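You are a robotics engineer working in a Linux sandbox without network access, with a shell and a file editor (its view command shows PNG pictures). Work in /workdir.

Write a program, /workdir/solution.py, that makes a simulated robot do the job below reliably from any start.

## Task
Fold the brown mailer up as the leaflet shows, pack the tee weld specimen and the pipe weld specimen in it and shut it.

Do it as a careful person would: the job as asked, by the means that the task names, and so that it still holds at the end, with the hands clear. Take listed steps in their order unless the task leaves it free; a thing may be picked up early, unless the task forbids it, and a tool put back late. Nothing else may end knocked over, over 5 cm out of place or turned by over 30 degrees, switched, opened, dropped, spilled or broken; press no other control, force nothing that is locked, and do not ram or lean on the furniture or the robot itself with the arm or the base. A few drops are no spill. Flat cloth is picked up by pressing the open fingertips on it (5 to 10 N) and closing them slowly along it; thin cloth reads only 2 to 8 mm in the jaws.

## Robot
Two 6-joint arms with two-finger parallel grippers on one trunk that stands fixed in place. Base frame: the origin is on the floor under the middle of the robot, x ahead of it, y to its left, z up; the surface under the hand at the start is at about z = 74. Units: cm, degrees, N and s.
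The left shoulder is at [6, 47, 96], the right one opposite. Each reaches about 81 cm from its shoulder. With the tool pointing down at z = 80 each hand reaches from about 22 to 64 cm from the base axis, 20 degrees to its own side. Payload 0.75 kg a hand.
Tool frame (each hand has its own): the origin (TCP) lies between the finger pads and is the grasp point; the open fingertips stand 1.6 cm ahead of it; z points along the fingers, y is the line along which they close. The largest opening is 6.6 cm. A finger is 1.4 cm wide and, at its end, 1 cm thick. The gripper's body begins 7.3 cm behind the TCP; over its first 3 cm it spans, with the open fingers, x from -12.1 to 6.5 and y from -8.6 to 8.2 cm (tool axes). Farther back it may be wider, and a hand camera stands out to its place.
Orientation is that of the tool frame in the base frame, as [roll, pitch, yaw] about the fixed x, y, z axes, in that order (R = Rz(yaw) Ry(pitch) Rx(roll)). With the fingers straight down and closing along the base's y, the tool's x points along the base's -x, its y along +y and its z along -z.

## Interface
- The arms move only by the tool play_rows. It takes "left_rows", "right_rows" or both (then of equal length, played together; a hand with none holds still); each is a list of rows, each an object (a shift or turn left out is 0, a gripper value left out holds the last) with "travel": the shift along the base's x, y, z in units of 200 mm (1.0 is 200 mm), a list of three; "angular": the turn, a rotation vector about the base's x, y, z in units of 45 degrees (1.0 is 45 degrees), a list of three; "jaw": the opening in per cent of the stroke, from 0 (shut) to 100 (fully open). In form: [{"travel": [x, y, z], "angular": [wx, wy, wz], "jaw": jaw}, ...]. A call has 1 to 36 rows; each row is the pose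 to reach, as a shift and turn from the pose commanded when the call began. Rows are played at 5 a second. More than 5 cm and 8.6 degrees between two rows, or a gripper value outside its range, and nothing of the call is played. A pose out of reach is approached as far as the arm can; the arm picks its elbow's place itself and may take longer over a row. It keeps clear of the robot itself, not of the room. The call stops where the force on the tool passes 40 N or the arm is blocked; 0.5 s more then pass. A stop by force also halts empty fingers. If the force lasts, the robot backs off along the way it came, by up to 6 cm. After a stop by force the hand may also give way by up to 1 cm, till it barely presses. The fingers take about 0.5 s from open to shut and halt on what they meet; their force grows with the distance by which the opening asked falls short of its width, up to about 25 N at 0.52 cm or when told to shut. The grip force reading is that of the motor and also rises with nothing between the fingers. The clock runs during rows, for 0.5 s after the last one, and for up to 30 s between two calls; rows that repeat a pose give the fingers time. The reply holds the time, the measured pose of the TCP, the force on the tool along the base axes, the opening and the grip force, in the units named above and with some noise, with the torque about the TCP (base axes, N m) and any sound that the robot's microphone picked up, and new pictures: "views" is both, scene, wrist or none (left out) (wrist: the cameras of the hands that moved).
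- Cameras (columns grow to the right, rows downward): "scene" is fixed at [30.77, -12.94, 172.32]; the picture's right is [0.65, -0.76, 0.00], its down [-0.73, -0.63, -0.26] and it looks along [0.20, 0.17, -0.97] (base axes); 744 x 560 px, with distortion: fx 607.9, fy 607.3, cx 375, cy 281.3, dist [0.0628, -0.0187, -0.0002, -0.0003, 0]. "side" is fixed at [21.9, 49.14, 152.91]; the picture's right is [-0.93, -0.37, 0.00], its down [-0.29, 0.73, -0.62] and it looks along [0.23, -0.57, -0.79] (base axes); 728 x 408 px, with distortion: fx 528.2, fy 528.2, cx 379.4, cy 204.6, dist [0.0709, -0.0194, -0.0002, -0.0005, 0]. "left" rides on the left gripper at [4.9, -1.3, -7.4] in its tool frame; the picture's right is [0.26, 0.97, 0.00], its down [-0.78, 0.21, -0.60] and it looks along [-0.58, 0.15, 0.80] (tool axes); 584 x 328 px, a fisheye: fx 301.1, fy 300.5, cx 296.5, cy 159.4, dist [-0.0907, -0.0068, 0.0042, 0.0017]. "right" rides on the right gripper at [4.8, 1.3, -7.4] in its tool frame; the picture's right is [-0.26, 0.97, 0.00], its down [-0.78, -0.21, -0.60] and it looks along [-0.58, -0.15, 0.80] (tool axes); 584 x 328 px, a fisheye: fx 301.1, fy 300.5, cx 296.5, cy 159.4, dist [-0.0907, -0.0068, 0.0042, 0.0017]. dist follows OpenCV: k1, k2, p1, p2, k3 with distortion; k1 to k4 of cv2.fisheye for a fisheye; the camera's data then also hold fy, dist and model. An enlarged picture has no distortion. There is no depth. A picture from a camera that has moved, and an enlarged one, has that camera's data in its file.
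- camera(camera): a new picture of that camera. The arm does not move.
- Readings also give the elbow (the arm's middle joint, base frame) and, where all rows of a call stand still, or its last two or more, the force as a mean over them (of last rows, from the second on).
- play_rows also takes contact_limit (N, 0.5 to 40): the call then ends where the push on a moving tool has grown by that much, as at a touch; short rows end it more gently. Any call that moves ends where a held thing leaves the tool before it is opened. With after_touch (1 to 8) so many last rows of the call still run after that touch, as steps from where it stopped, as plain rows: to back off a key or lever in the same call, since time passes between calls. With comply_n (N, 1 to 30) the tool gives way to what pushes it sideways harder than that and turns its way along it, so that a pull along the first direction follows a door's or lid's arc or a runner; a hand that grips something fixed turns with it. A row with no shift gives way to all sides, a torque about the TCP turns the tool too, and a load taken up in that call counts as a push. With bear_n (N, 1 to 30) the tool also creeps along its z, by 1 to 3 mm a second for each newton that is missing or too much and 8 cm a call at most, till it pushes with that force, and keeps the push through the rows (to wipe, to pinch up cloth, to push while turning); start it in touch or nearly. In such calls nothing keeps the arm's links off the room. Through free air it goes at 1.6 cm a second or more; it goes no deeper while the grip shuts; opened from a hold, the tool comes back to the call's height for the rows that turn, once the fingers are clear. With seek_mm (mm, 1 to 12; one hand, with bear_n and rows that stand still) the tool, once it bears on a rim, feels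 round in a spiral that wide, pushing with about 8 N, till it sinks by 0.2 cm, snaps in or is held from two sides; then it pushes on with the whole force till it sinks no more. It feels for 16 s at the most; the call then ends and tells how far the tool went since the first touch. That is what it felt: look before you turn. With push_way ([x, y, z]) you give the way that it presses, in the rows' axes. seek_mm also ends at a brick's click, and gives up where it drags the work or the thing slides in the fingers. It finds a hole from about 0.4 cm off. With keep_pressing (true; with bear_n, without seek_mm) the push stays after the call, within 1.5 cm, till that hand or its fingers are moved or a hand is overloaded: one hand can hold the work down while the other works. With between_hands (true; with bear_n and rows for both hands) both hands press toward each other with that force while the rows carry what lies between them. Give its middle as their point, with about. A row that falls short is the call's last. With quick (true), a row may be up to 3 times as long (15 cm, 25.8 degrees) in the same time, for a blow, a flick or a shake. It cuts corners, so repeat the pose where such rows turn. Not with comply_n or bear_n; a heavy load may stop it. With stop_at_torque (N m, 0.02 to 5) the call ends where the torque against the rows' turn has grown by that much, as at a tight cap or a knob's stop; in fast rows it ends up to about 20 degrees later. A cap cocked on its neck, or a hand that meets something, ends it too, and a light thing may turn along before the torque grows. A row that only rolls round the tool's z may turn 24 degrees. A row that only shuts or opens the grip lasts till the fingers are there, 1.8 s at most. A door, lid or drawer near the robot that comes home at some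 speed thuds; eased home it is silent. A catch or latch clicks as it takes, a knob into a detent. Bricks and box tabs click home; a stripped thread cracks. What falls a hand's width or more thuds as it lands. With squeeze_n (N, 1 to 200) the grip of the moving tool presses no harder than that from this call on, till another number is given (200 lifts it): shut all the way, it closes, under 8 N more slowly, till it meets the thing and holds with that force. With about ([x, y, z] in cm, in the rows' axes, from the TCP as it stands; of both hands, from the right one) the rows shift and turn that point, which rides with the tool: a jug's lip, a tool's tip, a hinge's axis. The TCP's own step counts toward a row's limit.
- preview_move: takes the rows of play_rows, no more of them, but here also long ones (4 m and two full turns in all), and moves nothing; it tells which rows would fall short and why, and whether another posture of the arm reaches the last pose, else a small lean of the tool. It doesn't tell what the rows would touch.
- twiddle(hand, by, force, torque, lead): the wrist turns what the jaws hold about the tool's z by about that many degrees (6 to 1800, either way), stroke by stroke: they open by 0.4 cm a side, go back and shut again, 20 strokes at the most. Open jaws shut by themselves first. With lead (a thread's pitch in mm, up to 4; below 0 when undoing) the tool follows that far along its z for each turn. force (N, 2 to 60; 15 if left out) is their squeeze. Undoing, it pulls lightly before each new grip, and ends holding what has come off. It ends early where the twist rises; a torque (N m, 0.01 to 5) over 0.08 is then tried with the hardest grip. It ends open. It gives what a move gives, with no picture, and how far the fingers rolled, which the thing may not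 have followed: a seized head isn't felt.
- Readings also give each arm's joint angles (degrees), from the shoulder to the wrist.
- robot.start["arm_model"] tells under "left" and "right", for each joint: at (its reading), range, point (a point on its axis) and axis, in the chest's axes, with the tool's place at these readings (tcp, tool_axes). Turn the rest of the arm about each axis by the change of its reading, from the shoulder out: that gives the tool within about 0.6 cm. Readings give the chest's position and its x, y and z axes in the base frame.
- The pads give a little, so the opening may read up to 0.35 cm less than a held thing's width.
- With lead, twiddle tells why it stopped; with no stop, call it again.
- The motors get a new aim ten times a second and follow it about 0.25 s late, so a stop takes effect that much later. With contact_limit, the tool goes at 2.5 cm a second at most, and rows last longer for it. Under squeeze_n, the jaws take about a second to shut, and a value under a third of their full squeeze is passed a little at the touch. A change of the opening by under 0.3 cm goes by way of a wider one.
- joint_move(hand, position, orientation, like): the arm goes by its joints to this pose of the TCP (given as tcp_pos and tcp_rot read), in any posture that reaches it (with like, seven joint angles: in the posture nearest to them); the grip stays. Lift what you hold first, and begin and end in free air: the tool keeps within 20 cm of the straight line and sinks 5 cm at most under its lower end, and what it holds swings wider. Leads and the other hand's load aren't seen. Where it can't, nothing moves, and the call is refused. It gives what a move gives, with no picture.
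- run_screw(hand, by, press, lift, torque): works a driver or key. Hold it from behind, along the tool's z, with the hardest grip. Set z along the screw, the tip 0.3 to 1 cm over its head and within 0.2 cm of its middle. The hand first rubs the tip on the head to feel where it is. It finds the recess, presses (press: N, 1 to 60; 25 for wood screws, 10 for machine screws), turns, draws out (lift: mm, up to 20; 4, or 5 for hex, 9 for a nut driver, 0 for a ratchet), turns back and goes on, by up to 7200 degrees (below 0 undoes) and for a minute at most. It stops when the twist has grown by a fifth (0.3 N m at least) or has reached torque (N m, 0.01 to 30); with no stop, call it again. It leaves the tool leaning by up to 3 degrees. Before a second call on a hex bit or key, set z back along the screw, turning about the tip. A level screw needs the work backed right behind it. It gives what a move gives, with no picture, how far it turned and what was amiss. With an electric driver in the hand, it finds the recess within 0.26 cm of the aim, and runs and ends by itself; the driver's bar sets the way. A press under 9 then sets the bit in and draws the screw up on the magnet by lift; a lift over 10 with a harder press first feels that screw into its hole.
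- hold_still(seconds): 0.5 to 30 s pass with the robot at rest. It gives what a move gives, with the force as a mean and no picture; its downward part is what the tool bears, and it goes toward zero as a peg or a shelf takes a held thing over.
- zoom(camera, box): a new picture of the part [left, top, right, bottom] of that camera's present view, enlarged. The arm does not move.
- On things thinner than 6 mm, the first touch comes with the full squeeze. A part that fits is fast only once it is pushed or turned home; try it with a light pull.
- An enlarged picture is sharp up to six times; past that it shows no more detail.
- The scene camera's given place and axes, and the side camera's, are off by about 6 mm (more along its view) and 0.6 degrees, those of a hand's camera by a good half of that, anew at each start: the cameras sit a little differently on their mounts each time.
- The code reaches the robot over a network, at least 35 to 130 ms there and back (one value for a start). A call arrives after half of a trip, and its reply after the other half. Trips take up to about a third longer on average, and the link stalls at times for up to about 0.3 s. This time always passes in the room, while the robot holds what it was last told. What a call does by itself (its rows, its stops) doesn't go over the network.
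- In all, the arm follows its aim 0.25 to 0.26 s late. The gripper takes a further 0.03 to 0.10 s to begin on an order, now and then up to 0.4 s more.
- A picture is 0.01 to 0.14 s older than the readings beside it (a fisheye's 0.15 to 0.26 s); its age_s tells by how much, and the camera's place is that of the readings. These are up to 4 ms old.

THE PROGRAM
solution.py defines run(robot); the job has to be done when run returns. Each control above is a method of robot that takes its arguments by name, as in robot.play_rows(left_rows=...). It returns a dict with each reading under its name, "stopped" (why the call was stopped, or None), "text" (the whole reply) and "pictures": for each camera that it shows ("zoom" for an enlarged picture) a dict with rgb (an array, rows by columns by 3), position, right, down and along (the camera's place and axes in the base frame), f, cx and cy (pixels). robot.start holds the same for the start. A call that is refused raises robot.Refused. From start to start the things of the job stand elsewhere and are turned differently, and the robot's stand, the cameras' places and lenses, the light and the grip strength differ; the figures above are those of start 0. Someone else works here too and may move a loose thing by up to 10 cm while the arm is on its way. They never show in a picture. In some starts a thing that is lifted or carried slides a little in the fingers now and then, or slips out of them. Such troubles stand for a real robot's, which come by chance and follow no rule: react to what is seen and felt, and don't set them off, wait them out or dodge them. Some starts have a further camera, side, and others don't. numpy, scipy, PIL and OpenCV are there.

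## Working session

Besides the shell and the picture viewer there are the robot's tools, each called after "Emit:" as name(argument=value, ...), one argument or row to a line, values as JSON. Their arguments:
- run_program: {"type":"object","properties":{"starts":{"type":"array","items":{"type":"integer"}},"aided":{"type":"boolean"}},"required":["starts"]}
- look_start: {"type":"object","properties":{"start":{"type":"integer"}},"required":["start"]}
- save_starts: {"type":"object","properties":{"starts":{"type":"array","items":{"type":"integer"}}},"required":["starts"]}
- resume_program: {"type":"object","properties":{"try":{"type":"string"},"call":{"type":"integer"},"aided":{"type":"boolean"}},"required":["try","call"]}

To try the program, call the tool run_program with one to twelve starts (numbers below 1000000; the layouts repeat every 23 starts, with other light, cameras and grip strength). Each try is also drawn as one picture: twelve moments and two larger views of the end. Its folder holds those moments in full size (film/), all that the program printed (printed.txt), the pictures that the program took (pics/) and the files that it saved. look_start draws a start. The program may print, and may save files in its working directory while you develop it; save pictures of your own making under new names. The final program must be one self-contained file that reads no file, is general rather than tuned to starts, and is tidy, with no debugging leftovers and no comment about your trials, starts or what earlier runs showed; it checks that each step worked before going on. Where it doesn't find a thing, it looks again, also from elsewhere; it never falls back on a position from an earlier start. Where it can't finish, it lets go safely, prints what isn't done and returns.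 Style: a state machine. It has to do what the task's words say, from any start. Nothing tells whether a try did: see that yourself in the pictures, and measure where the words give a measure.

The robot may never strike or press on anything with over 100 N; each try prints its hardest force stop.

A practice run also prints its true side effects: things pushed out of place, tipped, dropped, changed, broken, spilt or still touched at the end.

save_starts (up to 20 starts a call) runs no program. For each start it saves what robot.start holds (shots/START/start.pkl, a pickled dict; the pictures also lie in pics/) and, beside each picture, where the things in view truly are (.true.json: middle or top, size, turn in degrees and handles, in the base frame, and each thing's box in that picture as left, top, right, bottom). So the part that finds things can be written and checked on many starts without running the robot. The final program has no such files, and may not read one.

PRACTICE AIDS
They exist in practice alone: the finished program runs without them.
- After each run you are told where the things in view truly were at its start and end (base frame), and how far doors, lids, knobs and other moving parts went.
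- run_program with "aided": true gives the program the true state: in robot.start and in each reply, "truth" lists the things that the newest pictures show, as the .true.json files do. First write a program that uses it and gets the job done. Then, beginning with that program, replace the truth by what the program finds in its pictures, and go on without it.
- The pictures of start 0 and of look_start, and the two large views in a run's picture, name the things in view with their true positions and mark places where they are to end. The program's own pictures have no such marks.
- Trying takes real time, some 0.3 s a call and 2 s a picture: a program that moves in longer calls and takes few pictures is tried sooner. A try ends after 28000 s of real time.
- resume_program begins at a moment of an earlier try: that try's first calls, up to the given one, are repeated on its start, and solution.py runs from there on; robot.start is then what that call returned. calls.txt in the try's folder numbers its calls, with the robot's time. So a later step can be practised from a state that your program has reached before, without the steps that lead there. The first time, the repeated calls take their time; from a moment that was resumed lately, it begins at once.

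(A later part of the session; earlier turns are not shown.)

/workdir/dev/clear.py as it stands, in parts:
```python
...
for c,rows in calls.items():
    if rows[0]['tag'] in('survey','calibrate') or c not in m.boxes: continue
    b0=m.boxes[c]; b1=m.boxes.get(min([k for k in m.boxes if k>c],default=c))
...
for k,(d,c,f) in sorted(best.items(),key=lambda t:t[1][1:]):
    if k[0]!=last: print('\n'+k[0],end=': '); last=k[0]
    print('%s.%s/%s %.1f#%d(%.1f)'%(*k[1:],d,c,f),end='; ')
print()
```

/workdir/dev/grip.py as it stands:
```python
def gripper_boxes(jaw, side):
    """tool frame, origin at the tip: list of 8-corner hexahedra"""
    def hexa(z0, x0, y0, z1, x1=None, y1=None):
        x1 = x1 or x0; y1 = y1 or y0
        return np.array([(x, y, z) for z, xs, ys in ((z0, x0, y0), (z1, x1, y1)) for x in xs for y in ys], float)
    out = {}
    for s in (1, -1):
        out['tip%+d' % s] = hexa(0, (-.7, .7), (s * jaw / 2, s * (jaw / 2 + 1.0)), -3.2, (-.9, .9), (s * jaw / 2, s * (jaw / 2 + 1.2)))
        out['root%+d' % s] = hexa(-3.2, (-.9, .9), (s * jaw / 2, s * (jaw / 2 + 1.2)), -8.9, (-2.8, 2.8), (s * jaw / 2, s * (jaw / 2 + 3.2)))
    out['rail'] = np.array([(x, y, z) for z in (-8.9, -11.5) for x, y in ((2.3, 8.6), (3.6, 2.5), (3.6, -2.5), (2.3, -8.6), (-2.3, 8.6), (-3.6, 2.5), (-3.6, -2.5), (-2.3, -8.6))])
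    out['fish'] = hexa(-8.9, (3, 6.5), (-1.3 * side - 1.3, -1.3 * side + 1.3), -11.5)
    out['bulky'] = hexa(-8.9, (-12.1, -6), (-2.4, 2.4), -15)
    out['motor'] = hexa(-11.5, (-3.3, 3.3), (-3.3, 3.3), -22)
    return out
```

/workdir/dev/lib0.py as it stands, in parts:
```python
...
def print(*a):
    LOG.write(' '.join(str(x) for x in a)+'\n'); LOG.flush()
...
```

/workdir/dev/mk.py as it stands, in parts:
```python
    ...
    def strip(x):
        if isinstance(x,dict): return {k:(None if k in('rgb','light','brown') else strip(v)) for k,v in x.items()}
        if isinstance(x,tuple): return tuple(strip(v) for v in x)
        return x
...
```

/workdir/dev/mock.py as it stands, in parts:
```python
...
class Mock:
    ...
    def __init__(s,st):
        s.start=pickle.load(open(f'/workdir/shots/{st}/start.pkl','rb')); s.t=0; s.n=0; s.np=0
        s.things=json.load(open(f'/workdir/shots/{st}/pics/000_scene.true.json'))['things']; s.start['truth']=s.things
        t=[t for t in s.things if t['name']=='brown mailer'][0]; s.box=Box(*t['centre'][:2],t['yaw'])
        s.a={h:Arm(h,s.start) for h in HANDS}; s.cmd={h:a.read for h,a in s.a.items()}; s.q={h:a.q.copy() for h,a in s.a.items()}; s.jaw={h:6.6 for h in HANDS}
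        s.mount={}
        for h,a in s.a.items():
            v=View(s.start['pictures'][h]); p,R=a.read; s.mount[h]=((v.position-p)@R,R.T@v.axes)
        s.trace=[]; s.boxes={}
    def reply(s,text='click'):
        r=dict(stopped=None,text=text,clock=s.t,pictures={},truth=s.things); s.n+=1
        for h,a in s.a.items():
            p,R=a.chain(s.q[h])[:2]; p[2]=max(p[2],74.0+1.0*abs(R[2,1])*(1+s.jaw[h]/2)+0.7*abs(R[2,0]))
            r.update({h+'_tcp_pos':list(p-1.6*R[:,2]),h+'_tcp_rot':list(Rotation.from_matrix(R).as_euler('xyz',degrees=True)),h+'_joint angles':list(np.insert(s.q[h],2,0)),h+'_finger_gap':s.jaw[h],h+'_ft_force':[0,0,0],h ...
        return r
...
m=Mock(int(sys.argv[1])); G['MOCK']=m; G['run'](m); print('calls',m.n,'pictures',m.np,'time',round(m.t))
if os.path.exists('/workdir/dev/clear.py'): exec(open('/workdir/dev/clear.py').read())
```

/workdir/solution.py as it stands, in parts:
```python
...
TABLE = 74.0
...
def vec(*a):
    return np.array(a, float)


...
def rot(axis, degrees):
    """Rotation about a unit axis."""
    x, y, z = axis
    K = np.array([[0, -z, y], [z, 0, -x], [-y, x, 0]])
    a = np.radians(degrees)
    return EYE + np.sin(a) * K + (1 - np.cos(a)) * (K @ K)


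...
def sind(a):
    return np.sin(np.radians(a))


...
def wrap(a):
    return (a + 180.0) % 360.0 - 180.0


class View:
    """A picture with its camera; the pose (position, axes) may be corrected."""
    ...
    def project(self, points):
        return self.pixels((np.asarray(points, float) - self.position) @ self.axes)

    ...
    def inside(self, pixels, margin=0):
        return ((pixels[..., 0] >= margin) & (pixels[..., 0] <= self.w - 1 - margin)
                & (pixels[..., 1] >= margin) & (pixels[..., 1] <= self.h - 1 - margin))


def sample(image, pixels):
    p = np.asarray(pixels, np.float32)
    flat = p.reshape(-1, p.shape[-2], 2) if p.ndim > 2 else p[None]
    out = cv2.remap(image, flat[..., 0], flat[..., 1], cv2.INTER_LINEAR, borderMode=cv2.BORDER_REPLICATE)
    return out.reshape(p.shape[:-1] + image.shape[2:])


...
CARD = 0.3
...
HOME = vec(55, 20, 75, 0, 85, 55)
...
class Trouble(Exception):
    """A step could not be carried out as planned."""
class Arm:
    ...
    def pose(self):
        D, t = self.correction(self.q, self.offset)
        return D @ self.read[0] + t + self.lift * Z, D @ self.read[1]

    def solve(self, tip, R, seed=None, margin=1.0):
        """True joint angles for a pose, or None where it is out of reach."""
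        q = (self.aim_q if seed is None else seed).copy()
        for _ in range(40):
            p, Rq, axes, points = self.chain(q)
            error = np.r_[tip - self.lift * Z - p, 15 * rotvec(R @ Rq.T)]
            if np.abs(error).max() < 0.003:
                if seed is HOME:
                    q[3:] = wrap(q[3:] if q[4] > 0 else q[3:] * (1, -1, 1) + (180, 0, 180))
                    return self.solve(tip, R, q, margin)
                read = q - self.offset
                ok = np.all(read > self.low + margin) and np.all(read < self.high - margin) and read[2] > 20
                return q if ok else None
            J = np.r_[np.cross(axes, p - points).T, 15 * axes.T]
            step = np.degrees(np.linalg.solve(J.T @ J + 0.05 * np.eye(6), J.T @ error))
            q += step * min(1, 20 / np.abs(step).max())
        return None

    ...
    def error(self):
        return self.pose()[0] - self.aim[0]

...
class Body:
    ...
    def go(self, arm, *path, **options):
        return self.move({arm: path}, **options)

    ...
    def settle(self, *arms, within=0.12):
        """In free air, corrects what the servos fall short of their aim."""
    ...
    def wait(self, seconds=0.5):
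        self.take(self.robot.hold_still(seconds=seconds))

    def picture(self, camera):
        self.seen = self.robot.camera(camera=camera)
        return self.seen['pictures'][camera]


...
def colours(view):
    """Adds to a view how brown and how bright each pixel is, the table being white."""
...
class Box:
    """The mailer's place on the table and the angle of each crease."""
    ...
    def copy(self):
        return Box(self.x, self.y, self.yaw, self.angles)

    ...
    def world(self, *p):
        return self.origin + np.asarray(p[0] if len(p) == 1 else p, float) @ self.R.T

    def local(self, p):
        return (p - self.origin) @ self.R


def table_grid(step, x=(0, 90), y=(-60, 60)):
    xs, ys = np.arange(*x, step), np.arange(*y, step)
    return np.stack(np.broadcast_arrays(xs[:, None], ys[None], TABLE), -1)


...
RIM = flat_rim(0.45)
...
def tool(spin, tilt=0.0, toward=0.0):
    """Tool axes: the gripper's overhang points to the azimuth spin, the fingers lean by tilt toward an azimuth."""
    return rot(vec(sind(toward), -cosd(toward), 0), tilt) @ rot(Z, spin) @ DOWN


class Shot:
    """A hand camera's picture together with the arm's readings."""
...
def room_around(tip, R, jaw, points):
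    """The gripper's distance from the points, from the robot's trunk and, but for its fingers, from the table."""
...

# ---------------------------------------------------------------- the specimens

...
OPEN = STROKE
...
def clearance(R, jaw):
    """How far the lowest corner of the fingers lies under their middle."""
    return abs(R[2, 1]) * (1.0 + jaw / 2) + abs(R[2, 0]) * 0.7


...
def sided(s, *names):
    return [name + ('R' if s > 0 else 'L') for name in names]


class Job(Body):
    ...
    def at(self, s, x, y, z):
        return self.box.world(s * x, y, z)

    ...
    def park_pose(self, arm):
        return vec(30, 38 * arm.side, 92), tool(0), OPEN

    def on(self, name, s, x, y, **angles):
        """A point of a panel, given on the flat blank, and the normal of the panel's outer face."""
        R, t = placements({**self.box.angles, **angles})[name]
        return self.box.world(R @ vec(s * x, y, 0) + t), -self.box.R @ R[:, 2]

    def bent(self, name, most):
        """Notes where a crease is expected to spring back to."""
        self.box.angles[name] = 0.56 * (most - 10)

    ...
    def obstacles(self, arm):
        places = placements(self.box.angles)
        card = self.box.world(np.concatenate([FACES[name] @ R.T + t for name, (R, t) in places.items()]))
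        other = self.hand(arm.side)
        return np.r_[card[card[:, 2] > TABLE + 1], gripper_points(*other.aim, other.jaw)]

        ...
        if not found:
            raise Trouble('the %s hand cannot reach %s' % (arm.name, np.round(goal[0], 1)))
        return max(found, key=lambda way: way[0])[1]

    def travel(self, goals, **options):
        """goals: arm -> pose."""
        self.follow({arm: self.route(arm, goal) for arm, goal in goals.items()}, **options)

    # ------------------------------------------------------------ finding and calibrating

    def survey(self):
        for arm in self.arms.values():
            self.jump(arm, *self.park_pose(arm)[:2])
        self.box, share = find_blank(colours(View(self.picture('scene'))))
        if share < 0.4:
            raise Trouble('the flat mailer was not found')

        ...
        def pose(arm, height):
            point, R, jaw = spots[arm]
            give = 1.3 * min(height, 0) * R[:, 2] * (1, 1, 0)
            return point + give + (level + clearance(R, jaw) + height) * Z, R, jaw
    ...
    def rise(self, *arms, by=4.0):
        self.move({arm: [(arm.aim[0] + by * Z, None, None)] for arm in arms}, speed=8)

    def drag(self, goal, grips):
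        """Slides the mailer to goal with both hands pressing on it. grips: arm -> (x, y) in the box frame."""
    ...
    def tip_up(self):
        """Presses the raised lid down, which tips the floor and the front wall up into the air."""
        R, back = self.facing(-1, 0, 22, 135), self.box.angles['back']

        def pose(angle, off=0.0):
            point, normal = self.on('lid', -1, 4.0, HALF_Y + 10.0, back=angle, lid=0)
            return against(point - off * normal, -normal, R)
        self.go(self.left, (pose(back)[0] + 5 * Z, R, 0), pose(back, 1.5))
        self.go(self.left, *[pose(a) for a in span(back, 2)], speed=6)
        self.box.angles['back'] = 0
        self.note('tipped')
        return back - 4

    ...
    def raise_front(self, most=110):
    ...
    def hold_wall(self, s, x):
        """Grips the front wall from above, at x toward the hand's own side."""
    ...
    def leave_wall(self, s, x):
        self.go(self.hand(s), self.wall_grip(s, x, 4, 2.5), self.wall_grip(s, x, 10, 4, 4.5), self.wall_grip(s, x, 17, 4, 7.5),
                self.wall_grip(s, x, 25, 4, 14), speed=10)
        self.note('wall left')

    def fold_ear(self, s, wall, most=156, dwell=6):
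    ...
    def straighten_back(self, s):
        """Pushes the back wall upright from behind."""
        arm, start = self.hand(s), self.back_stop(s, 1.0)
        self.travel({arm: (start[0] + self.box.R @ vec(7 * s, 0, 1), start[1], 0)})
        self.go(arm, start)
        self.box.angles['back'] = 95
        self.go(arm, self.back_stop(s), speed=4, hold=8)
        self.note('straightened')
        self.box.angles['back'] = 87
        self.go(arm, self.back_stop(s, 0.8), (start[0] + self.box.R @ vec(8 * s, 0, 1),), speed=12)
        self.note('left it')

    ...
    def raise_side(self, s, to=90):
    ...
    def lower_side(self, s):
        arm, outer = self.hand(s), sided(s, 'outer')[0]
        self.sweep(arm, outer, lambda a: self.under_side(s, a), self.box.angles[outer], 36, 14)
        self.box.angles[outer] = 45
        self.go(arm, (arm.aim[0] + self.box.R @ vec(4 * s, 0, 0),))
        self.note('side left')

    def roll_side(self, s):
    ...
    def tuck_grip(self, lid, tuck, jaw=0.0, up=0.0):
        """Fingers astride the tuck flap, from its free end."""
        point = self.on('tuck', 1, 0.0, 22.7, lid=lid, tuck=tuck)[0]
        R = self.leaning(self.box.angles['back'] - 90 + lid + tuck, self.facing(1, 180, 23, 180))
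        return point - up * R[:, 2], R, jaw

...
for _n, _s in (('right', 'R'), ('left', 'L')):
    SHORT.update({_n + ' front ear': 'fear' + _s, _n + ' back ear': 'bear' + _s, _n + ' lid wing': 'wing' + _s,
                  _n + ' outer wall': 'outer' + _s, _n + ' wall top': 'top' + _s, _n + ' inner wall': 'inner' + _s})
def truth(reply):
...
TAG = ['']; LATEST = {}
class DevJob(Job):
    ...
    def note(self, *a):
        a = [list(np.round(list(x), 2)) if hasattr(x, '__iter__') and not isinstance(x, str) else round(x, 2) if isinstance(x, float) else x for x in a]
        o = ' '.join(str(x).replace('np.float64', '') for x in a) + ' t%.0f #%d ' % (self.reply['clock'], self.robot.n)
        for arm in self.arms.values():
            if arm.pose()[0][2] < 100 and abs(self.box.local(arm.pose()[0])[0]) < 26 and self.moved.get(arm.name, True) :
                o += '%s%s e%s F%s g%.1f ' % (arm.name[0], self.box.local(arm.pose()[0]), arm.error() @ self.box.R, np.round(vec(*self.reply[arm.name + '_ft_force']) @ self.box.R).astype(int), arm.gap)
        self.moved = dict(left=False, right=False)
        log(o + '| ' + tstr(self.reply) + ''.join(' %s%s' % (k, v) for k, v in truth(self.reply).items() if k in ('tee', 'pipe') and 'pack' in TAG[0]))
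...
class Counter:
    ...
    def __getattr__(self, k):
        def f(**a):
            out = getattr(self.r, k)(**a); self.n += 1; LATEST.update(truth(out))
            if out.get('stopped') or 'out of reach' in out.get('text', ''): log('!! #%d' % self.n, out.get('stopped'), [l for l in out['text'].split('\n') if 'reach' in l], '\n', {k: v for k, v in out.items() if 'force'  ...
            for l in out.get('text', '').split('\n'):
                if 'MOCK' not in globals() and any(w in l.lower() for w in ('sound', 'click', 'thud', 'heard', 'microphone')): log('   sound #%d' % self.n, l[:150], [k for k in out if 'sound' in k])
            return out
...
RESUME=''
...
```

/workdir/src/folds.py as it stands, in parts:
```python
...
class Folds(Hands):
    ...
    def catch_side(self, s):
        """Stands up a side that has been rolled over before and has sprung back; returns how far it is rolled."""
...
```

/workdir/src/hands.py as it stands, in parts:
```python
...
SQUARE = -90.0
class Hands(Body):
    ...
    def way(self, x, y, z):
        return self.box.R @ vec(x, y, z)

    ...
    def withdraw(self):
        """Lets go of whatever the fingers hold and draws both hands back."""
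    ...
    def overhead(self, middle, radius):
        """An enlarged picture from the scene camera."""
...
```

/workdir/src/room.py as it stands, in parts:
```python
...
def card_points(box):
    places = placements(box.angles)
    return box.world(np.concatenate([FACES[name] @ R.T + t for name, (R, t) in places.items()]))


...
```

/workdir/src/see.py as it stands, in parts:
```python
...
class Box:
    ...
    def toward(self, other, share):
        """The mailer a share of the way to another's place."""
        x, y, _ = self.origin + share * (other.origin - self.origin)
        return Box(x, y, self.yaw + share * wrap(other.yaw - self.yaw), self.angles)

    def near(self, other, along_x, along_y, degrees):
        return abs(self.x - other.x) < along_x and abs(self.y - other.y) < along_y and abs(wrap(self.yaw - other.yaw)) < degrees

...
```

```bash
cd /workdir; cat > src/items.py <<'E'


# ---------------------------------------------------------------- the specimens and the table

class Item:
    """A specimen that lies flat. The tee's bar lies along its yaw, and its stem points to the left of that."""

    def __init__(self, name, x, y, yaw=0.0):
        self.name, self.x, self.y, self.yaw = name, x, y, yaw

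    @property
    def place(self):
        return vec(self.x, self.y, TABLE)

    def grips(self):
        """Ways to grip it: (point on the table, azimuth of the gripper's overhang, width)."""
        if self.name == 'pipe':
            return [(self.place, spin, 4.2) for spin in range(0, 360, 15)]
        stem = self.place + 0.7 * rot(Z, self.yaw) @ Y
        return [(point, self.yaw + turn + half, width) for half in (0, 180)
                for point, turn, width in ((self.place, 0, 4.2), (stem, 90, 0.8))]


def gaps(points, others):
    """Each point's distance, seen from above, from the nearest of the others."""
    if not len(others):
        return np.full(len(points), np.inf)
    return cKDTree(np.asarray(others)[:, :2]).query(np.asarray(points)[:, :2])[0]


class Table:
    """Where the table is bare, where the leaflet's pictures are, and where the mailer is to be worked on."""

    def __init__(self, view, box):
        grid = table_grid(1.0, (10, 85), (-60, 60)).reshape(-1, 3)
        pixels = view.project(grid)
        seen, blank = view.inside(pixels), gaps(grid, card_points(box)) < 1.6
        brown, light = sample(view.brown, pixels), sample(view.light, pixels)
        around = np.median(light[seen & ~blank & (gaps(grid, card_points(box)) < 5)])
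        self.leaflet = grid[seen & (brown > 0.6) & (gaps(grid, card_points(box)) > 3) & (grid[:, 0] > box.x)]
        bare = blank | (seen & (light > 0.8 * around))
        self.bare, self.barred = grid[bare], grid[~bare]
        self.flat = min((Box(x, y, SQUARE) for x in np.arange(29.5, 35.1, 0.5) for y in range(-6, 7, 2)), key=self.drawbacks)
        self.work = Box(37.0, self.flat.y, SQUARE)

    def drawbacks(self, flat):
        """Of a place for the flat blank: it must lie on the table and clear of the leaflet."""
        borne = np.r_[flat.world([(x, y, 0) for x in (-14, 14) for y in (-3, 0, 3)]),
                      Box(37.0, flat.y, SQUARE).world([(-19, y, 0) for y in (-6, 0, 6)])]
        crowded = max(4.5 - gaps(flat.world(RIM[0]), self.leaflet).min(), 0)
        return 5 * crowded + (gaps(borne, self.bare) > 0.8).sum() + 0.1 * abs(flat.y) + 0.2 * (35 - flat.x)

    def in_use(self, box):
        """Points over which the mailer or the fingers will pass."""
        places = [box.toward(self.flat, f) for f in np.linspace(0, 1, 9)] + [self.work]
        reach = [(s * x, y, 0) for s in (1, -1) for x in (12, 16, 20, 24, 27) for y in (-7, 0, 7) if x < 21 or y == 0]
        return np.concatenate([card_points(Box(b.x, b.y, b.yaw)) for b in places]
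                              + [self.work.world(reach), self.flat.world(reach + [(15, 16.7, 0)])])
E
cat > src/pack.py <<'E'


# ---------------------------------------------------------------- handling the specimens

SPECIMENS = ('tee', 'pipe')
LEAN = 16


class Packing(Folds):

    def __init__(self, robot):
        super().__init__(robot)
        self.table = None
        self.items = {}

    def in_box(self, name):
        x, y, _ = np.abs(self.box.local(self.items[name].place))
        return x < 8 and y < 4.5

    def grip_for(self, item):
        """The best way to take a specimen: the arm, its pose, its tilt and the width to be held."""
        others = [other.place + Z for other in self.items.values() if other.name != item.name]
        leaflet = self.table.leaflet[gaps(self.table.leaflet, [item.place]) < 22]
        leaflet = [p + vec(0.5 * h - 3.5, 0, h) for p in leaflet[::3] for h in (2, 8, 14)]
        for arm in sorted(self.arms.values(), key=lambda arm: arm.side * (self.box.y - item.y)):
            points, ways = np.vstack([self.obstacles(arm), *others, *leaflet]), []
            for tilt in (LEAN, 0, -16, 32, -32, 42):
                for point, spin, width in item.grips():
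                    R = tool(spin, tilt, spin + 180)
                    tip = point + (0.1 + clearance(R, 0)) * Z + 0.5 * R[:, 2] * (1, 1, 0)
                    qs = [arm.solve(tip + h * Z, R, HOME, 6) for h in (0, 9)]
                    if all(q is not None and q[4] > 20 for q in qs):
                        room = min(room_around(tip + h * Z, R, OPEN, points) for h in (0, 4.5, 9))
                        merit = 40 * min(room, 2) - abs(tilt - LEAN) - 0.1 * abs(qs[0][5] + 120 * arm.side)
                        ways.append((merit, arm, tip, R, tilt, width))
            if ways:
                return max(ways, key=lambda way: way[0])[1:]
        raise Trouble('the %s specimen is out of reach' % item.name)

    def pick(self, name):
        """Takes a specimen off the table, after a look at it from close by."""
        for _ in range(3):
            item = self.items[name]
            arm, tip, R, tilt, width = self.grip_for(item)
            self.travel({arm: (tip + 9 * Z, R, OPEN)})
            self.wait(0.7)
            seen = self.items[name] = self.close_look(arm, item)
            if np.linalg.norm(seen.place - item.place) < 1.5 and abs(wrap(seen.yaw - item.yaw)) < 12:
                break
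        else:
            raise Trouble('the %s specimen does not stay where it was seen' % name)
        turn = rot(Z, wrap(seen.yaw - item.yaw))
        tip, R = seen.place + turn @ (tip - item.place), turn @ R
        self.go(arm, (tip + 3 * Z, R), speed=10)
        self.settle(arm)
        self.go(arm, (tip,), speed=5)
        self.go(arm, (None, None, 0), speed=8, hold=3, squeeze_n=200)
        if not width - 0.7 < arm.gap < width + 0.9:
            raise Trouble('the %s specimen is not in the fingers' % name)
        self.go(arm, (tip + 3 * Z,), speed=6, carrying=True)
        return arm, tip, R, tilt

    def stow(self, name):
        """Sets a specimen down at the nearest free spot that is in easy reach."""
        arm, tip, R, _ = self.pick(name)
        item, spots = self.items[name], self.table.bare
        reach = gaps(spots, arm.points[1:2])
        room = np.minimum(gaps(spots, self.table.in_use(self.box)) - 7, gaps(spots, self.table.leaflet) - 12)
        room = np.minimum(room, gaps(spots, self.table.barred) - 4)
        room = np.minimum(room, gaps(spots, [other.place for other in self.items.values() if other is not item]) - 10)
        cost = 10 * np.maximum(-room, 0) + 10 * np.maximum(np.abs(reach - 45) - 7, 0) + gaps(spots, [item.place])
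        for spot in spots[np.argsort(cost)[:40]]:
            for yaw in (0, 30, -30, 60, -60):
                there = spot + rot(Z, yaw) @ (tip - item.place), rot(Z, yaw) @ R
                if all(arm.solve(there[0] + h * Z, there[1], margin=6) is not None for h in (0, 8)):
                    self.go(arm, (there[0] + 3 * Z, there[1]), (there[0] + 0.2 * Z,), speed=8, carrying=True)
                    self.items[name] = Item(name, *spot[:2], item.yaw + yaw)
                    self.go(arm, (None, None, OPEN), speed=6, hold=1)
                    self.rise(arm, by=8)
                    self.travel({arm: self.park_pose(arm)})
                    return
        self.go(arm, (tip,), speed=6)
        raise Trouble('there is no spot for the %s specimen' % name)

    def pack(self, name):
        """Lays a specimen on the mailer's floor, beside the other one."""
        arm, _, _, tilt = self.pick(name)
        packed = [self.box.local(self.items[other].place)[0] for other in SPECIMENS if other != name and self.in_box(other)]
        s = -np.sign(packed[0]) if packed else -arm.side
        R = self.box.R @ tool(270, LEAN, 90)
        tip = self.at(s, 3.2, 0.2, CARD + 0.2 + clearance(R, 0) + 2.3 * sind(abs(LEAN - tilt)))
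        self.go(arm, (arm.aim[0] + 4.5 * Z,), speed=8, carrying=True)
        self.travel({arm: (tip + self.way(0, -1.5, 7.5), R)}, carrying=True)
        self.settle(arm)
        self.go(arm, (tip + self.way(0, -0.5, 3),), (tip,), speed=6, carrying=True)
        self.items[name] = Item(name, *tip[:2])
        self.go(arm, (None, None, min(arm.gap + 1.2, OPEN)), speed=4, hold=2)
        self.go(arm, (tip + self.way(0, -2, 9),), speed=10)
E
cat > src/states.py <<'E'


# ---------------------------------------------------------------- the state machine

State = namedtuple('State', 'name reached act loose back tries place')


class Job(Packing):

    def angle(self, name):
        return self.box.angles[name]

    def locked(self, s):
        outer, top, inner = (self.angle(name) for name in sided(s, 'outer', 'top', 'inner'))
        return outer > 80 and top + inner > 160

    def in_the_way(self):
        """The specimens that lie where the work is done, or almost out of reach."""
        used = self.table.in_use(self.box)
        return [name for name, item in self.items.items() if gaps([item.place], used)[0] < 5
                or gaps([item.place], [arm.points[1] for arm in self.arms.values()])[0] > 55]

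    def survey(self):
        for arm in self.arms.values():
            self.go(arm, self.park_pose(arm))
        view = colours(View(self.picture('scene')))
        view.position, view.axes = self.scene.position, self.scene.axes
        self.find_items(SPECIMENS)
        self.table = Table(view, self.box)

    def clear(self):
        self.stow(self.in_the_way()[0])

    def fold_ears(self, s):
        self.hold_wall(-s, -2.6)
        for name in sided(s, 'fear', 'bear'):
            if self.angle(name) < 76:
                self.fold_ear(s, name)
        self.leave_wall(-s, -2.6)

    def start_side(self, s):
        self.hold_wall(-s, 5.5)
        self.raise_side(s)
        self.lower_side(s)
        self.leave_wall(-s, 5.5)

    def lock_side(self, s):
        self.hold_wall(-s, 5.5)
        if not self.locked(-s) or self.angle('back') < 85:
            self.straighten_back(s)
        if sum(self.angle(name) for name in sided(s, 'top', 'inner')) > 50:
            self.roll_side(s, self.catch_side(s))
        else:
            self.raise_side(s)
            self.roll_side(s)
        self.leave_wall(-s, 5.5)

    def states(self):
        """Each state: its goal, what is done to reach it, the creases that this moves, and the state to go back to."""
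        angle, done = self.angle, []

        def add(name, reached, act, loose=None, back=None, tries=3, place=None):
            done.append(State(name, reached, act, loose, back or name, tries, place))

        add('calibrating', lambda: self.scene is not None, self.calibrate)
        add('finding the specimens', lambda: self.table is not None, self.survey)
        add('making room', lambda: not self.in_the_way(), self.clear, tries=6)
        add('squaring the blank', lambda: angle('back') > 15 or self.box.near(self.table.flat, 1.5, 2.5, 5),
            lambda: self.drag(self.table.flat), [], tries=8)
        add('raising a wing', lambda: angle('wingR') > 35 or angle('back') > 33, self.peel_wing, ['wingR'],
            'making room', 6)
        add('lifting the lid', lambda: angle('back') > 33, self.lift_lid, ['back', 'wingR'], 'making room', 4)
        add('raising the front wall', lambda: angle('front') > 45, lambda: self.raise_front(self.table.work),
            ['front', 'back'], 'lifting the lid', 4)
        add('folding the front wall', lambda: angle('front') > 76, self.set_front, ['front'], place=3.5)
        add('folding the back wall', lambda: angle('back') > 75, self.set_back, ['back'], place=3.5)
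        for s, side in ((1, 'right'), (-1, 'left')):
            ears = sided(s, 'fear', 'bear')
            add('folding the %s ears' % side, lambda ears=ears: min(map(angle, ears)) >= 76, partial(self.fold_ears, s),
                ears, place=3.5)
        add('raising the left side', lambda: angle('outerL') > 28, partial(self.start_side, -1), ['outerL'], place=3.5)
        for s, side in ((1, 'right'), (-1, 'left')):
            add('locking the %s side' % side, partial(self.locked, s), partial(self.lock_side, s),
                sided(s, 'outer', 'inner'), tries=4, place=3.5)
        for name in SPECIMENS:
            add('packing the %s specimen' % name, partial(self.in_box, name), partial(self.pack, name), [], tries=6, place=3.5)
        for s, side in ((1, 'right'), (-1, 'left')):
            wing = sided(s, 'wing')
            add('folding the %s wing' % side, lambda wing=wing: angle(wing[0]) > 80, partial(self.fold_wing, s), wing, place=3.5)
        add('folding the tuck flap', lambda: angle('tuck') > 33, self.fold_tuck, ['tuck'], place=2.0)
        add('shutting the lid', lambda: angle('lid') + angle('back') > 170, self.shut_lid, ['lid', 'tuck'], tries=5, place=3.5)
        return done

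    def attempt(self, state):
        """Acts once and then looks at what has come of it."""
        before, troubled = copy.deepcopy(self.box), False
        try:
            state.act()
        except (Trouble, self.robot.Refused):
            troubled = True
            self.withdraw()
        if state.loose is not None or (troubled and self.box):
            self.look(state.loose or [], self.alternatives(before))
        for s in (1, -1):
            if self.locked(s) if self.box else False:
                self.firm.update(sided(s, 'outer', 'fear', 'bear'))
        if self.table and (state.name.startswith('packing') or (troubled and self.angle('back') < 33)):
            self.find_items([name for name in SPECIMENS if name in state.name or 'packing' not in state.name])

    def alternatives(self, before):
        """What the mailer may be like if the last step has not gone as expected."""
        halfway = {name: (self.angle(name) + before.angles[name]) / 2 for name in CREASES}
        return [before.toward(self.box, f).bent(angles) for f in (0, 0.25, 0.5, 0.75, 1)
                for angles in (before.angles, halfway, self.box.angles)]

    def work(self):
        """Runs the states in turn."""
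        states = self.states()
        names, tries, i = [state.name for state in states], Counter(), 0
        while i < len(states):
            state = states[i]
            self.to_do = names[i:]
            if state.reached():
                i += 1
                continue
            if state.place and self.angle('lid') < 15 and not self.box.near(self.table.work, state.place, 3.5, 8) \
                    and tries['sliding'] < 8:
                state = State('sliding', None, partial(self.slide, self.table.work), [], state.name, 8, None)
            tries[state.name] += 1
            if tries[state.name] > state.tries:
                raise Trouble('it did not work in %d tries' % state.tries)
            self.attempt(state)
            if not (state.reached and state.reached()):
                i = names.index(state.back)


def run(robot):
    job = Job(robot)
    try:
        job.work()
    except (Trouble, robot.Refused) as trouble:
        job.withdraw()
        print('Stopped: %s. Not done: %s.' % (trouble, ', '.join(job.to_do)))
E
cat > dev/over.py <<'E'


import pickle, traceback, sys, time, base64, zlib
np.set_printoptions(precision=2, suppress=True, linewidth=190)
LOG = open('log.txt', 'w')
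def log(*a):
    LOG.write(' '.join(str(x) for x in a).replace('np.float64', '') + '\n'); LOG.flush()
SHORT = {'front wall': 'front', 'back wall': 'back', 'lid': 'lid', 'tuck flap': 'tuck'}
for _n, _s in (('right', 'R'), ('left', 'L')):
    SHORT.update({_n + ' front ear': 'fear' + _s, _n + ' back ear': 'bear' + _s, _n + ' lid wing': 'wing' + _s,
                  _n + ' outer wall': 'outer' + _s, _n + ' wall top': 'top' + _s, _n + ' inner wall': 'inner' + _s})
def truth(reply):
    out = {}
    for t in reply.get('truth', []):
        n = t['name'].replace('brown mailer', '').strip()
        if t['name'] == 'brown mailer': out['box'] = (*t['centre'], t['yaw'], t['tilt'])
        elif n in SHORT and 'now' in t: out[SHORT[n]] = t['now']
        elif 'specimen' in n: out[n.split()[0]] = (*t['centre'], t['yaw'], t['tilt'])
    return out
LATEST = {}; TAG = ['']; MOCKED = lambda: 'MOCK' in globals()
SKIP = {'play', 'follow', 'move', 'go', 'f', 'take', 'wait', 'sweep', 'travel', 'rise', '<dictcomp>', '<listcomp>', '<lambda>'}
def caller():
    f = sys._getframe(2); via = ''
    while f.f_code.co_name in SKIP:
        via = f.f_code.co_name if f.f_code.co_name in ('wait', 'sweep', 'travel', 'rise') else via
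        f = f.f_back
    return f.f_code.co_name + ('.' + via if via else '')
class Spy:
    def __init__(self, robot): self.r = robot; self.n = 0; self.start = robot.start; self.Refused = robot.Refused; self.shown = {}; self.pending = None; LATEST.update(truth(robot.start))
    def __getattr__(self, k):
        def f(**a):
            try: out = getattr(self.r, k)(**a)
            except self.Refused as e:
                log('!! refused', k, str(e)[:200]); raise
            self.n += 1; LATEST.update(truth(out)); self.clock = out.get('clock', 0)
            if out.get('stopped') or 'out of reach' in out.get('text', ''): log('!! #%d' % self.n, str(out.get('stopped'))[:90], [l[:90] for l in out['text'].split('\n') if 'reach' in l])
            for l in out.get('text', '').split('\n'):
                if not MOCKED() and any(w in l.lower() for w in ('click', 'thud', 'heard')): log('   sound #%d' % self.n, l[:100])
            return out
        return f
    def changes(self):
        o = ''
        for k, v in LATEST.items():
            old = self.shown.get(k)
            if isinstance(v, tuple):
                if old is None or np.abs((vec(*v) - old) * (5, 5, 5, 0.7, 0.7)).max() > 1.2: o += ' %s(%.1f %.1f %.1f %.0f %.0f)' % (k, *v); self.shown[k] = v
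            elif abs(v - (old or 0)) > 1.5: o += ' %s=%.0f' % (k, v); self.shown[k] = v
        return o
class Stop(Exception): pass
class DevJob(Job):
    gauge = None
    def note(self, arms):
        name = caller()
        if not self.box or name == 'settle': return
        o = '%s #%d t%.0f ' % (name, self.robot.n, self.reply['clock'])
        for arm in arms:
            o += '%s%s e%s g%.1f ' % (arm.name[0], self.box.local(arm.pose()[0]).round(1), (arm.error() @ self.box.R).round(1), arm.gap)
        log(' ', re.sub(r' +', ' ', o).replace('[ ', '[').replace(' ]', ']') + '|' + self.robot.changes())
    def play(self, steps, **k):
        if MOCKED() and self.box: MOCK.boxes[MOCK.n + 1] = copy.deepcopy(self.box)
        try: return super().play(steps, **k)
        finally: self.note(steps)
    def to_gauge(self, t):
        g = self.gauge; p = g[0] @ vec(*t[:3]) + g[1]
        return p[0], p[1], t[3] + g[2]
    def calibrate(self):
        super().calibrate()
        if 'box' in LATEST:
            t = LATEST['box']; d = self.box.yaw - t[3]; D = rot(Z, d)
            self.gauge = (D, self.box.origin - D @ vec(t[0], t[1], 74), d)
        log('cal', [a.offset.round(1) for a in self.arms.values()], self.box.origin, round(self.box.yaw, 1), LATEST.get('box'))
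    def survey(self):
        super().survey(); log('table flat', self.table.flat.origin, 'leaflet', len(self.table.leaflet), self.table.leaflet[:, 0].min(initial=99), 'in way', self.in_the_way())
    def keep(self, kind, views, **more):
        def lean(v): return {k: x for k, x in v.__dict__.items() if k not in ('light', 'brown')}
        t = {k: self.to_gauge(v) + (v[2], v[4]) if isinstance(v, tuple) and self.gauge else v for k, v in LATEST.items()}
        pickle.dump(dict(views=[lean(v) for v in views], truth=t, box=self.box and self.box.__dict__, **more), open('%s%03d.pkl' % (kind, self.robot.n), 'wb'))
    def look(self, loose=(), others=()):
        if MOCKED(): MOCK.box = copy.deepcopy(self.box)
        global see_box
        real, rec = see_box, []
        def spy(views, guesses, loose, firm):
            out = (copy.deepcopy(guesses[0]), 1.0) if MOCKED() else real(views, guesses, loose, firm); rec.append(round(float(out[1]), 2))
            if len(rec) % 2 and not MOCKED(): self.keep('look', views, guesses=[g.__dict__ for g in guesses], loose=loose, firm=firm)
            return out
        see_box = spy
        try: super().look(loose, others)
        finally: see_box = real
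        b = self.box; o = 'LOOK #%d q%s (%.1f %.1f %.0f) ' % (self.robot.n, rec, b.x, b.y, b.yaw) + ' '.join('%s=%.0f' % (k, b.angles[k]) for k in loose)
        if self.gauge and not MOCKED():
            t = self.to_gauge(LATEST['box']); e = vec(b.x - t[0], b.y - t[1], wrap(b.yaw - t[2]))
            o += ' | err' + (' %s' % e if np.abs(e * (1, 1, 0.2)).max() > 0.25 else '') + ''.join(' %s%+.0f' % (k, b.angles[k] - LATEST.get(k, 0)) for k in CREASES if abs(b.angles[k] - LATEST.get(k, 0)) > (12 if k[:3] in ('top', 'inn') else 4.5))
        log(o)
    if TRUE_ITEMS:
        def find_items(self, names):
            if not MOCKED():
                views = [self.overhead(vec(50, y, TABLE), 27) for y in (-24, 24)]
                v = colours(View(self.picture('scene'))); v.position, v.axes = self.scene.position, self.scene.axes
                self.keep('items', views + [v])
            for n in names:
                if not (MOCKED() and n in self.items): self.items[n] = Item(n, *self.to_gauge(LATEST[n]))
        def close_look(self, arm, item):
            if MOCKED(): return item
            self.keep('close', [Shot(arm, self.picture(arm.name)).view], name=item.name)
            return Item(item.name, *self.to_gauge(LATEST[item.name]))
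    else:
        def find_items(self, names):
            super().find_items(names); log('ITEMS #%d' % self.robot.n, *[self.item_error(self.items[n]) for n in names])
        def close_look(self, arm, item):
            seen = super().close_look(arm, item); log('CLOSE #%d' % self.robot.n, self.item_error(seen)); return seen
        def item_error(self, i):
            t = self.to_gauge(LATEST[i.name]) if self.gauge else (0, 0, 0)
            return '%s(%.1f %.1f %.0f) err(%.1f %.1f %.0f)' % (i.name, i.x, i.y, i.yaw, i.x - t[0], i.y - t[1], wrap(i.yaw - t[2]) if i.name == 'tee' else 0)
    def attempt(self, state):
        if STOP and state.name.startswith(STOP): raise Stop()
        TAG[0] = state.name; self.save(state.name)
        log('>>', state.name, '#%d t%.0f' % (self.robot.n, self.reply['clock']))
        def act():
            try: state.act()
            except (Trouble, self.robot.Refused) as e:
                log('!! trouble:', str(e)[:100], '@', [f.name for f in traceback.extract_tb(sys.exc_info()[2]) if f.name not in SKIP][1:]); raise
        super().attempt(state._replace(act=act))
        if state.reached and not state.reached(): log('!! not reached:', state.name)
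    def save(self, name):
        def pack(v):
            if isinstance(v, (View, Box, Arm, Item, Table)): return ('OBJ', type(v).__name__, {k: pack(x) for k, x in v.__dict__.items() if k not in ('rgb', 'light', 'brown')})
            return {k: pack(x) for k, x in v.items()} if type(v) is dict else v
        d = {k: pack(v) for k, v in self.__dict__.items() if k not in ('robot', 'reply', 'left', 'right')}
        pickle.dump((self.robot.n, name, d), open('state%03d.pkl' % self.robot.n, 'wb'))
    def states(self):
        states = super().states()
        if self.__dict__.get('begin'):
            i = [s.name for s in states].index(self.begin)
            states = [s._replace(reached=lambda: True) if k < i and i > 7 else s for k, s in enumerate(states)]
        return states
def unpack(v):
    if isinstance(v, tuple) and len(v) == 3 and isinstance(v[0], str) and v[0] == 'OBJ':
        o = object.__new__(globals()[v[1]]); o.__dict__ = unpack(v[2]); return o
    return {k: unpack(x) for k, x in v.items()} if type(v) is dict else v

def run(robot):
    robot = Spy(robot)
    try:
        if RESUME:
            robot.n, name, d = pickle.loads(zlib.decompress(base64.b64decode(RESUME)))
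            job = DevJob.__new__(DevJob); job.__dict__.update(unpack(d)); job.robot = robot; job.reply = dict(clock=0)
            job.left, job.right = job.arms['left'], job.arms['right']; job.begin = name if name != 'sliding' else job.to_do[0]
            if MOCKED():
                for h, a in job.arms.items(): a.offset = a.offset * 0; a.aim_q = a.solve(*a.aim); MOCK.q[h] = a.aim_q; MOCK.cmd[h] = a.order = a.aim; MOCK.jaw[h] = a.jaw
                MOCK.n = robot.n
        else:
            job = DevJob(robot)
        job.work(); log('== DONE t%.0f' % job.reply['clock'], {k: LATEST.get(k) for k in ('lid', 'tuck', 'front', 'back')})
    except Stop:
        log('== stop t%.0f' % job.reply['clock'])
    except (Trouble, robot.Refused) as e:
        log('== GAVE UP', e, job.to_do[0]); job.withdraw()
    except Exception:
        log('== CRASH', traceback.format_exc()[-900:])
E
cat > dev/mk2.py <<'E'
"""mk2.py [final] [true] [stop=STATE] [resume=RUNDIR:CALL] -> solution.py"""
import sys,glob,base64,zlib,ast,os
os.chdir('/workdir'); o=dict((a.split('=',1)+[1])[:2] for a in sys.argv[1:])
s=''.join(open(f'src/{p}.py').read() for p in 'geo arm see cali room fit items hands folds pack states'.split())
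if 'final' not in o:
    res=''
    if 'resume' in o:
        r,n=o['resume'].split(':'); d=sorted(glob.glob(f'runs/{r}'))[0]; res=base64.b64encode(zlib.compress(open(f'{d}/state{int(n):03d}.pkl','rb').read())).decode()
    s+=f'\n\nRESUME={res!r}\nSTOP={o.get("stop","")!r}\nTRUE_ITEMS={"true" in o}\n'+open('dev/over.py').read()
ast.parse(s); open('solution.py','w').write(s)
E
sed -i 's/TAG/TAG/' dev/mock.py; python3 dev/mk2.py true; time python3 dev/mock.py 14 | cut -c1-700; grep -v '^ ' w/mock/log.txt
```

```text
calls 152 pictures 42 time 225

>> calibrating #0 t0
cal [array([ 0.1, -0. ,  0.1, -0. , -0.1,  0.1]), array([ 0.1,  0. ,  0. , -0. , -0.1,  0.1])] [36.47 -0.2  74.  ] -88.0 (36.5, -0.2, 74.1, -88.0, 0)
>> finding the specimens #69 t81
table flat [35.  0. 74.] leaflet 0 99.0 in way ['tee', 'pipe']
>> making room #72 t82
!! trouble: the tee specimen is not in the fingers @ ['clear', 'stow', 'pick']
LOOK #85 q[1.0] (36.5 -0.2 -88) 
!! not reached: making room
>> making room #85 t104
!! trouble: the tee specimen is not in the fingers @ ['clear', 'stow', 'pick']
LOOK #98 q[1.0] (36.5 -0.2 -88) 
!! not reached: making room
>> making room #98 t127
!! trouble: the tee specimen is not in the fingers @ ['clear', 'stow', 'pick']
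LOOK #111 q[1.0] (36.5 -0.2 -88) 
!! not reached: making room
>> making room #111 t150
!! trouble: the tee specimen is not in the fingers @ ['clear', 'stow', 'pick']
LOOK #124 q[1.0] (36.5 -0.2 -88) 
!! not reached: making room
>> making room #124 t174
!! trouble: the tee specimen is not in the fingers @ ['clear', 'stow', 'pick']
LOOK #137 q[1.0] (36.5 -0.2 -88) 
!! not reached: making room
>> making room #137 t197
!! trouble: the tee specimen is not in the fingers @ ['clear', 'stow', 'pick']
LOOK #150 q[1.0] (36.5 -0.2 -88) 
!! not reached: making room
== GAVE UP it did not work in 6 tries making room
real	0m18.784s
user	0m18.659s
sys	0m0.746s
```

```bash
cd /workdir; python3 - <<'E'
s=open('dev/over.py').read()
s=s.replace('''        super().survey(); log(''','''        super().survey()
        if MOCKED(): self.table = Table(colours(View(self.robot.start['pictures']['scene'])), self.box); self.table.bare = table_grid(1.0, (28, 60), (-50, 50)).reshape(-1, 3); self.table.barred = []
        log(''')
s=s.replace('''    def keep(self, kind''','''    def grip_for(self, item):
        out = super().grip_for(item); log('   grip', item.name, out[0].name, 'tilt', out[3], 'width', out[4])
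        if MOCKED(): MOCK.width = out[4]
        return out
    def keep(self, kind''')
open('dev/over.py','w').write(s)
s=open('dev/mock.py').read()
s=s.replace("h+'_finger_gap':s.jaw[h]","h+'_finger_gap':max(s.jaw[h],getattr(s,'width',0))")
open('dev/mock.py','w').write(s)
s=open('dev/clear.py').read()
s=s.replace("in('survey','calibrate')","in('calibrating',)").replace("print('\\n'+k[0],end=': ')","print('\\n'+k[0][-16:],end=': ')")
open('dev/clear.py','w').write(s)
E
python3 dev/mk2.py true; time python3 dev/mock.py 14 | cut -c1-900; grep -v '^  [a-z]' w/mock/log.txt | grep -v LOOK
```

```text
calls 422 pictures 75 time 804

raising a wing: l.rail/r.rail 1.9#123(1.0); 
lifting the lid: l.bulky/lid 0.2#140(1.0); l.bulky/wingL 0.6#140(1.0); r.tip/wingR -0.5#142(0.6); 
g the front wall: l.tip/lid -0.5#151(0.4); l.root/lid -1.2#151(0.9); l.root/wingL -0.5#151(0.9); l.rail/tuck -1.3#151(1.0); l.bulky/wingL -0.8#151(1.0); l.rail/lid -1.3#151(1.0); l.rail/wingL -1.3#151(1.0); l.fish/lid 0.3#151(1.0); l.root/tuck 0.3#156(0.0); r.tip/front -0.5#157(0.8); r.root/front 0.1#161(0.6); 
ng the back wall: r.rail/wingR -0.2#193(1.0); 
g the right ears: l.root/front 0.1#204(1.0); l.tip/front -0.1#204(1.0); 
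ng the left ears: r.root/front 0.1#224(0.2); r.tip/front -0.1#224(0.4); 
ng the left side: r.root/front 0.0#244(0.4); r.tip/front -0.1#246(1.0); r.q5/ 21.3#246(1.0); l.tip/innerL -0.5#249(0.1); 
g the right side: l.root/front 0.0#261(0.4); r.tip/back -0.1#264(1.0); l.bulky/innerL -0.5#267(1.0); r.tip/innerR -0.5#270(0.1); l.tip/front -0.3#271(1.0); l.fish/r.rail 1.1#274(1.0); r.rail/innerR -1.3#274(1.0); r.fish/innerR -0.9#274(1.0); r.motor/innerR 0.1#274(1.0); r.root/innerR -1.2#276(0.3); r.root/fearR -0.0#277(0.3); r.tip/fearR -0.0#277(0.3); r.root/outerR -0.3#279(0.4); r.root/topR -0.3#279(0.4); r.tip/outerR -0.3#279(0.4); 
ng the left side: r.root/front 0.0#291(0.4); r.tip/front -0.3#295(1.0); l.tip/innerL -0.5#296(0.3); l.fish/innerL -0.9#298(0.7); l.rail/innerL -1.3#298(1.0); l.rail/r.fish 1.4#298(1.0); l.motor/innerL 0.1#298(1.0); l.root/innerL -1.1#300(0.3); l.root/fearL -0.0#303(0.4); l.root/outerL -0.3#303(0.4); l.root/topL -0.3#303(0.4); l.tip/fearL -0.0#303(0.4); l.tip/outerL -0.3#303(0.4); 
he pipe specimen: l.root/topL 0.5#342(0.8); l.root/innerL 0.5#342(0.8); 
g the right wing: l.root/tuck -1.1#352(1.0); l.tip/tuck -0.6#353(0.4); l.tip/lid -0.6#353(0.4); 
ng the left wing: r.root/tuck -1.1#369(1.0); r.tip/tuck -0.6#370(0.4); r.tip/lid -0.6#370(0.4); 
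ng the tuck flap: r.root/tuck -0.6#386(0.8); r.tip/tuck -0.6#387(0.4); 
shutting the lid: r.tip/tuck -0.6#402(0.7); r.root/tuck -0.9#403(0.5); r.rail/tuck -1.3#409(0.4); r.rail/lid 0.4#409(1.0); r.tip/lid -0.4#414(0.2); r.tip/front -0.3#414(0.7); 
>> calibrating #0 t0
cal [array([ 0.1, -0. ,  0.1, -0. , -0.1,  0.1]), array([ 0.1,  0. ,  0. , -0. , -0.1,  0.1])] [36.47 -0.2  74.  ] -88.0 (36.5, -0.2, 74.1, -88.0, 0)
>> finding the specimens #69 t81
table flat [35. -4. 74.] leaflet 129 76.0 in way ['tee', 'pipe']
>> making room #72 t82
   grip tee right tilt 16 width 0.8
!! not reached: making room
>> making room #83 t103
   grip pipe left tilt 16 width 4.2
>> squaring the blank #94 t124
>> raising a wing #106 t138
>> lifting the lid #131 t169
>> raising the front wall #149 t207
>> folding the front wall #167 t246
>> folding the back wall #182 t284
>> folding the right ears #200 t333
>> folding the left ears #220 t388
>> raising the left side #240 t444
>> locking the right side #257 t481
>> locking the left side #287 t541
>> packing the tee specimen #311 t592
   grip tee right tilt 16 width 0.8
>> packing the pipe specimen #330 t627
   grip pipe left tilt 16 width 4.2
>> folding the right wing #348 t652
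>> folding the left wing #365 t689
>> folding the tuck flap #382 t726
>> shutting the lid #395 t757
== DONE t804 {'lid': -0.0, 'tuck': None, 'front': -0.0, 'back': -0.0}
real	1m23.944s
user	1m22.250s
sys	0m0.588s
```

```bash
cd /workdir; grep -h -A3 -B2 'gripped tee' runs/055_start0/log.txt runs/044_start14/log.txt runs/045_start14/log.txt| sed -E 's/ (front|back|fear|bear|outer|top|inner|wing|lid|tuck)[RL]?=-?[0-9]+//g' | cut -c1-230
```

```text
above t645 #319 l[-22.37  -4.69  19.08] e[-0.07 -0.08  0.08] F[ 2  3 -1] g6.3 r[25.62  9.24  3.86] e[0.14 0.33 0.37] F[0 2 4] g6.5 | (37.9, -0.1, 74.1, -88.0, 0) tee(47.6, -25.2, 74.8, -33.0, 0) pipe(61.1, 22.3, 74.8, 99.0, 0)
settled t648 #322 r[25.52  8.85  3.46] e[ 0.03 -0.06 -0.03] F[-6 11 -5] g6.5 | (37.9, -0.1, 74.1, -88.0, 0) tee(47.6, -25.2, 74.8, -33.0, 0) pipe(61.1, 22.3, 74.8, 99.0, 0)
gripped tee 16 4.2 t652 #324 r[25.48  8.77  0.57] e[-0.01 -0.14  0.08] F[ 2 -4  6] g4.1 | (37.9, -0.1, 74.1, -88.0, 0) tee(47.6, -25.2, 74.8, -33.0, 0) pipe(61.1, 22.3, 74.8, 99.0, 0)
!! #325 stopped in row 6 (right hand): the held thing left the tool; the commanded pose is now the measured one [] 
 {'left_ft_force': [-1.2, -1.2, 0.5], 'left_torque': [0.12, 0.04, -0.01], 'left_gripper_force': 0.1, 'left_joint angles': [35.1, -8.2, 0.0, 126.0, 20.6, 42.5, -46.0], 'right_ft_force': [-2.1, -2.1, 2.6], 'right_torque': [-0.28, 0.
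 "solution.py", line 1241, in pick
--
above t632 #311 l[-22.07  -4.66  19.15] e[-0.07  0.04  0.15] F[3 4 0] g6.6 r[16.92 17.58  3.56] e[0.09 0.06 0.26] F[-3  3  4] g6.6 | (37.3, 0.5, 74.1, -91.0, 0) tee(54.1, -17.2, 74.8, -37.0, 0) pipe(53.1, 17.1, 74.8, 166.0, 0)
settled t637 #315 r[16.79 17.47  3.32] e[-0.05 -0.05  0.02] F[-3  4 -6] g6.6 | (37.3, 0.5, 74.1, -91.0, 0) tee(54.1, -17.2, 74.8, -37.0, 0) pipe(53.1, 17.1, 74.8, 166.0, 0)
gripped tee 0 0.8 t641 #317 r[16.84 17.42  0.17] e[ 0.   -0.09 -0.13] F[-1  1  4] g0.7 | (37.3, 0.5, 74.1, -91.0, 0) tee(54.0, -17.1, 74.8, -37.0, 0) pipe(53.1, 17.1, 74.8, 166.0, 0)
lifted t643 #318 r[16.75 17.52  9.17] e[-0.08  0.   -0.13] F[-5  8 -7] g0.7 | (37.3, 0.5, 74.1, -91.0, 0) tee(54.1, -17.1, 83.8, -37.0, 0) pipe(53.1, 17.1, 74.8, 166.0, 0)
down t654 #322 r[3.36 0.11 1.47] e[ 0.16 -0.09 -0.01] F[12 -7  2] g0.7 | (37.3, 0.5, 74.1, -91.0, 0) tee(38.0, -2.7, 76.2, 89.0, 12) pipe(53.1, 17.1, 74.8, 166.0, 0)
packed t657 #324 r[ 3.11 -1.67 10.52] e[-0.09  0.13  0.04] F[-3  2 -6] g1.8 | (37.3, 0.5, 74.1, -91.0, 0) tee(38.0, -2.8, 75.1, 89.0, 0) pipe(53.1, 17.1, 74.8, 166.0, 0)
```

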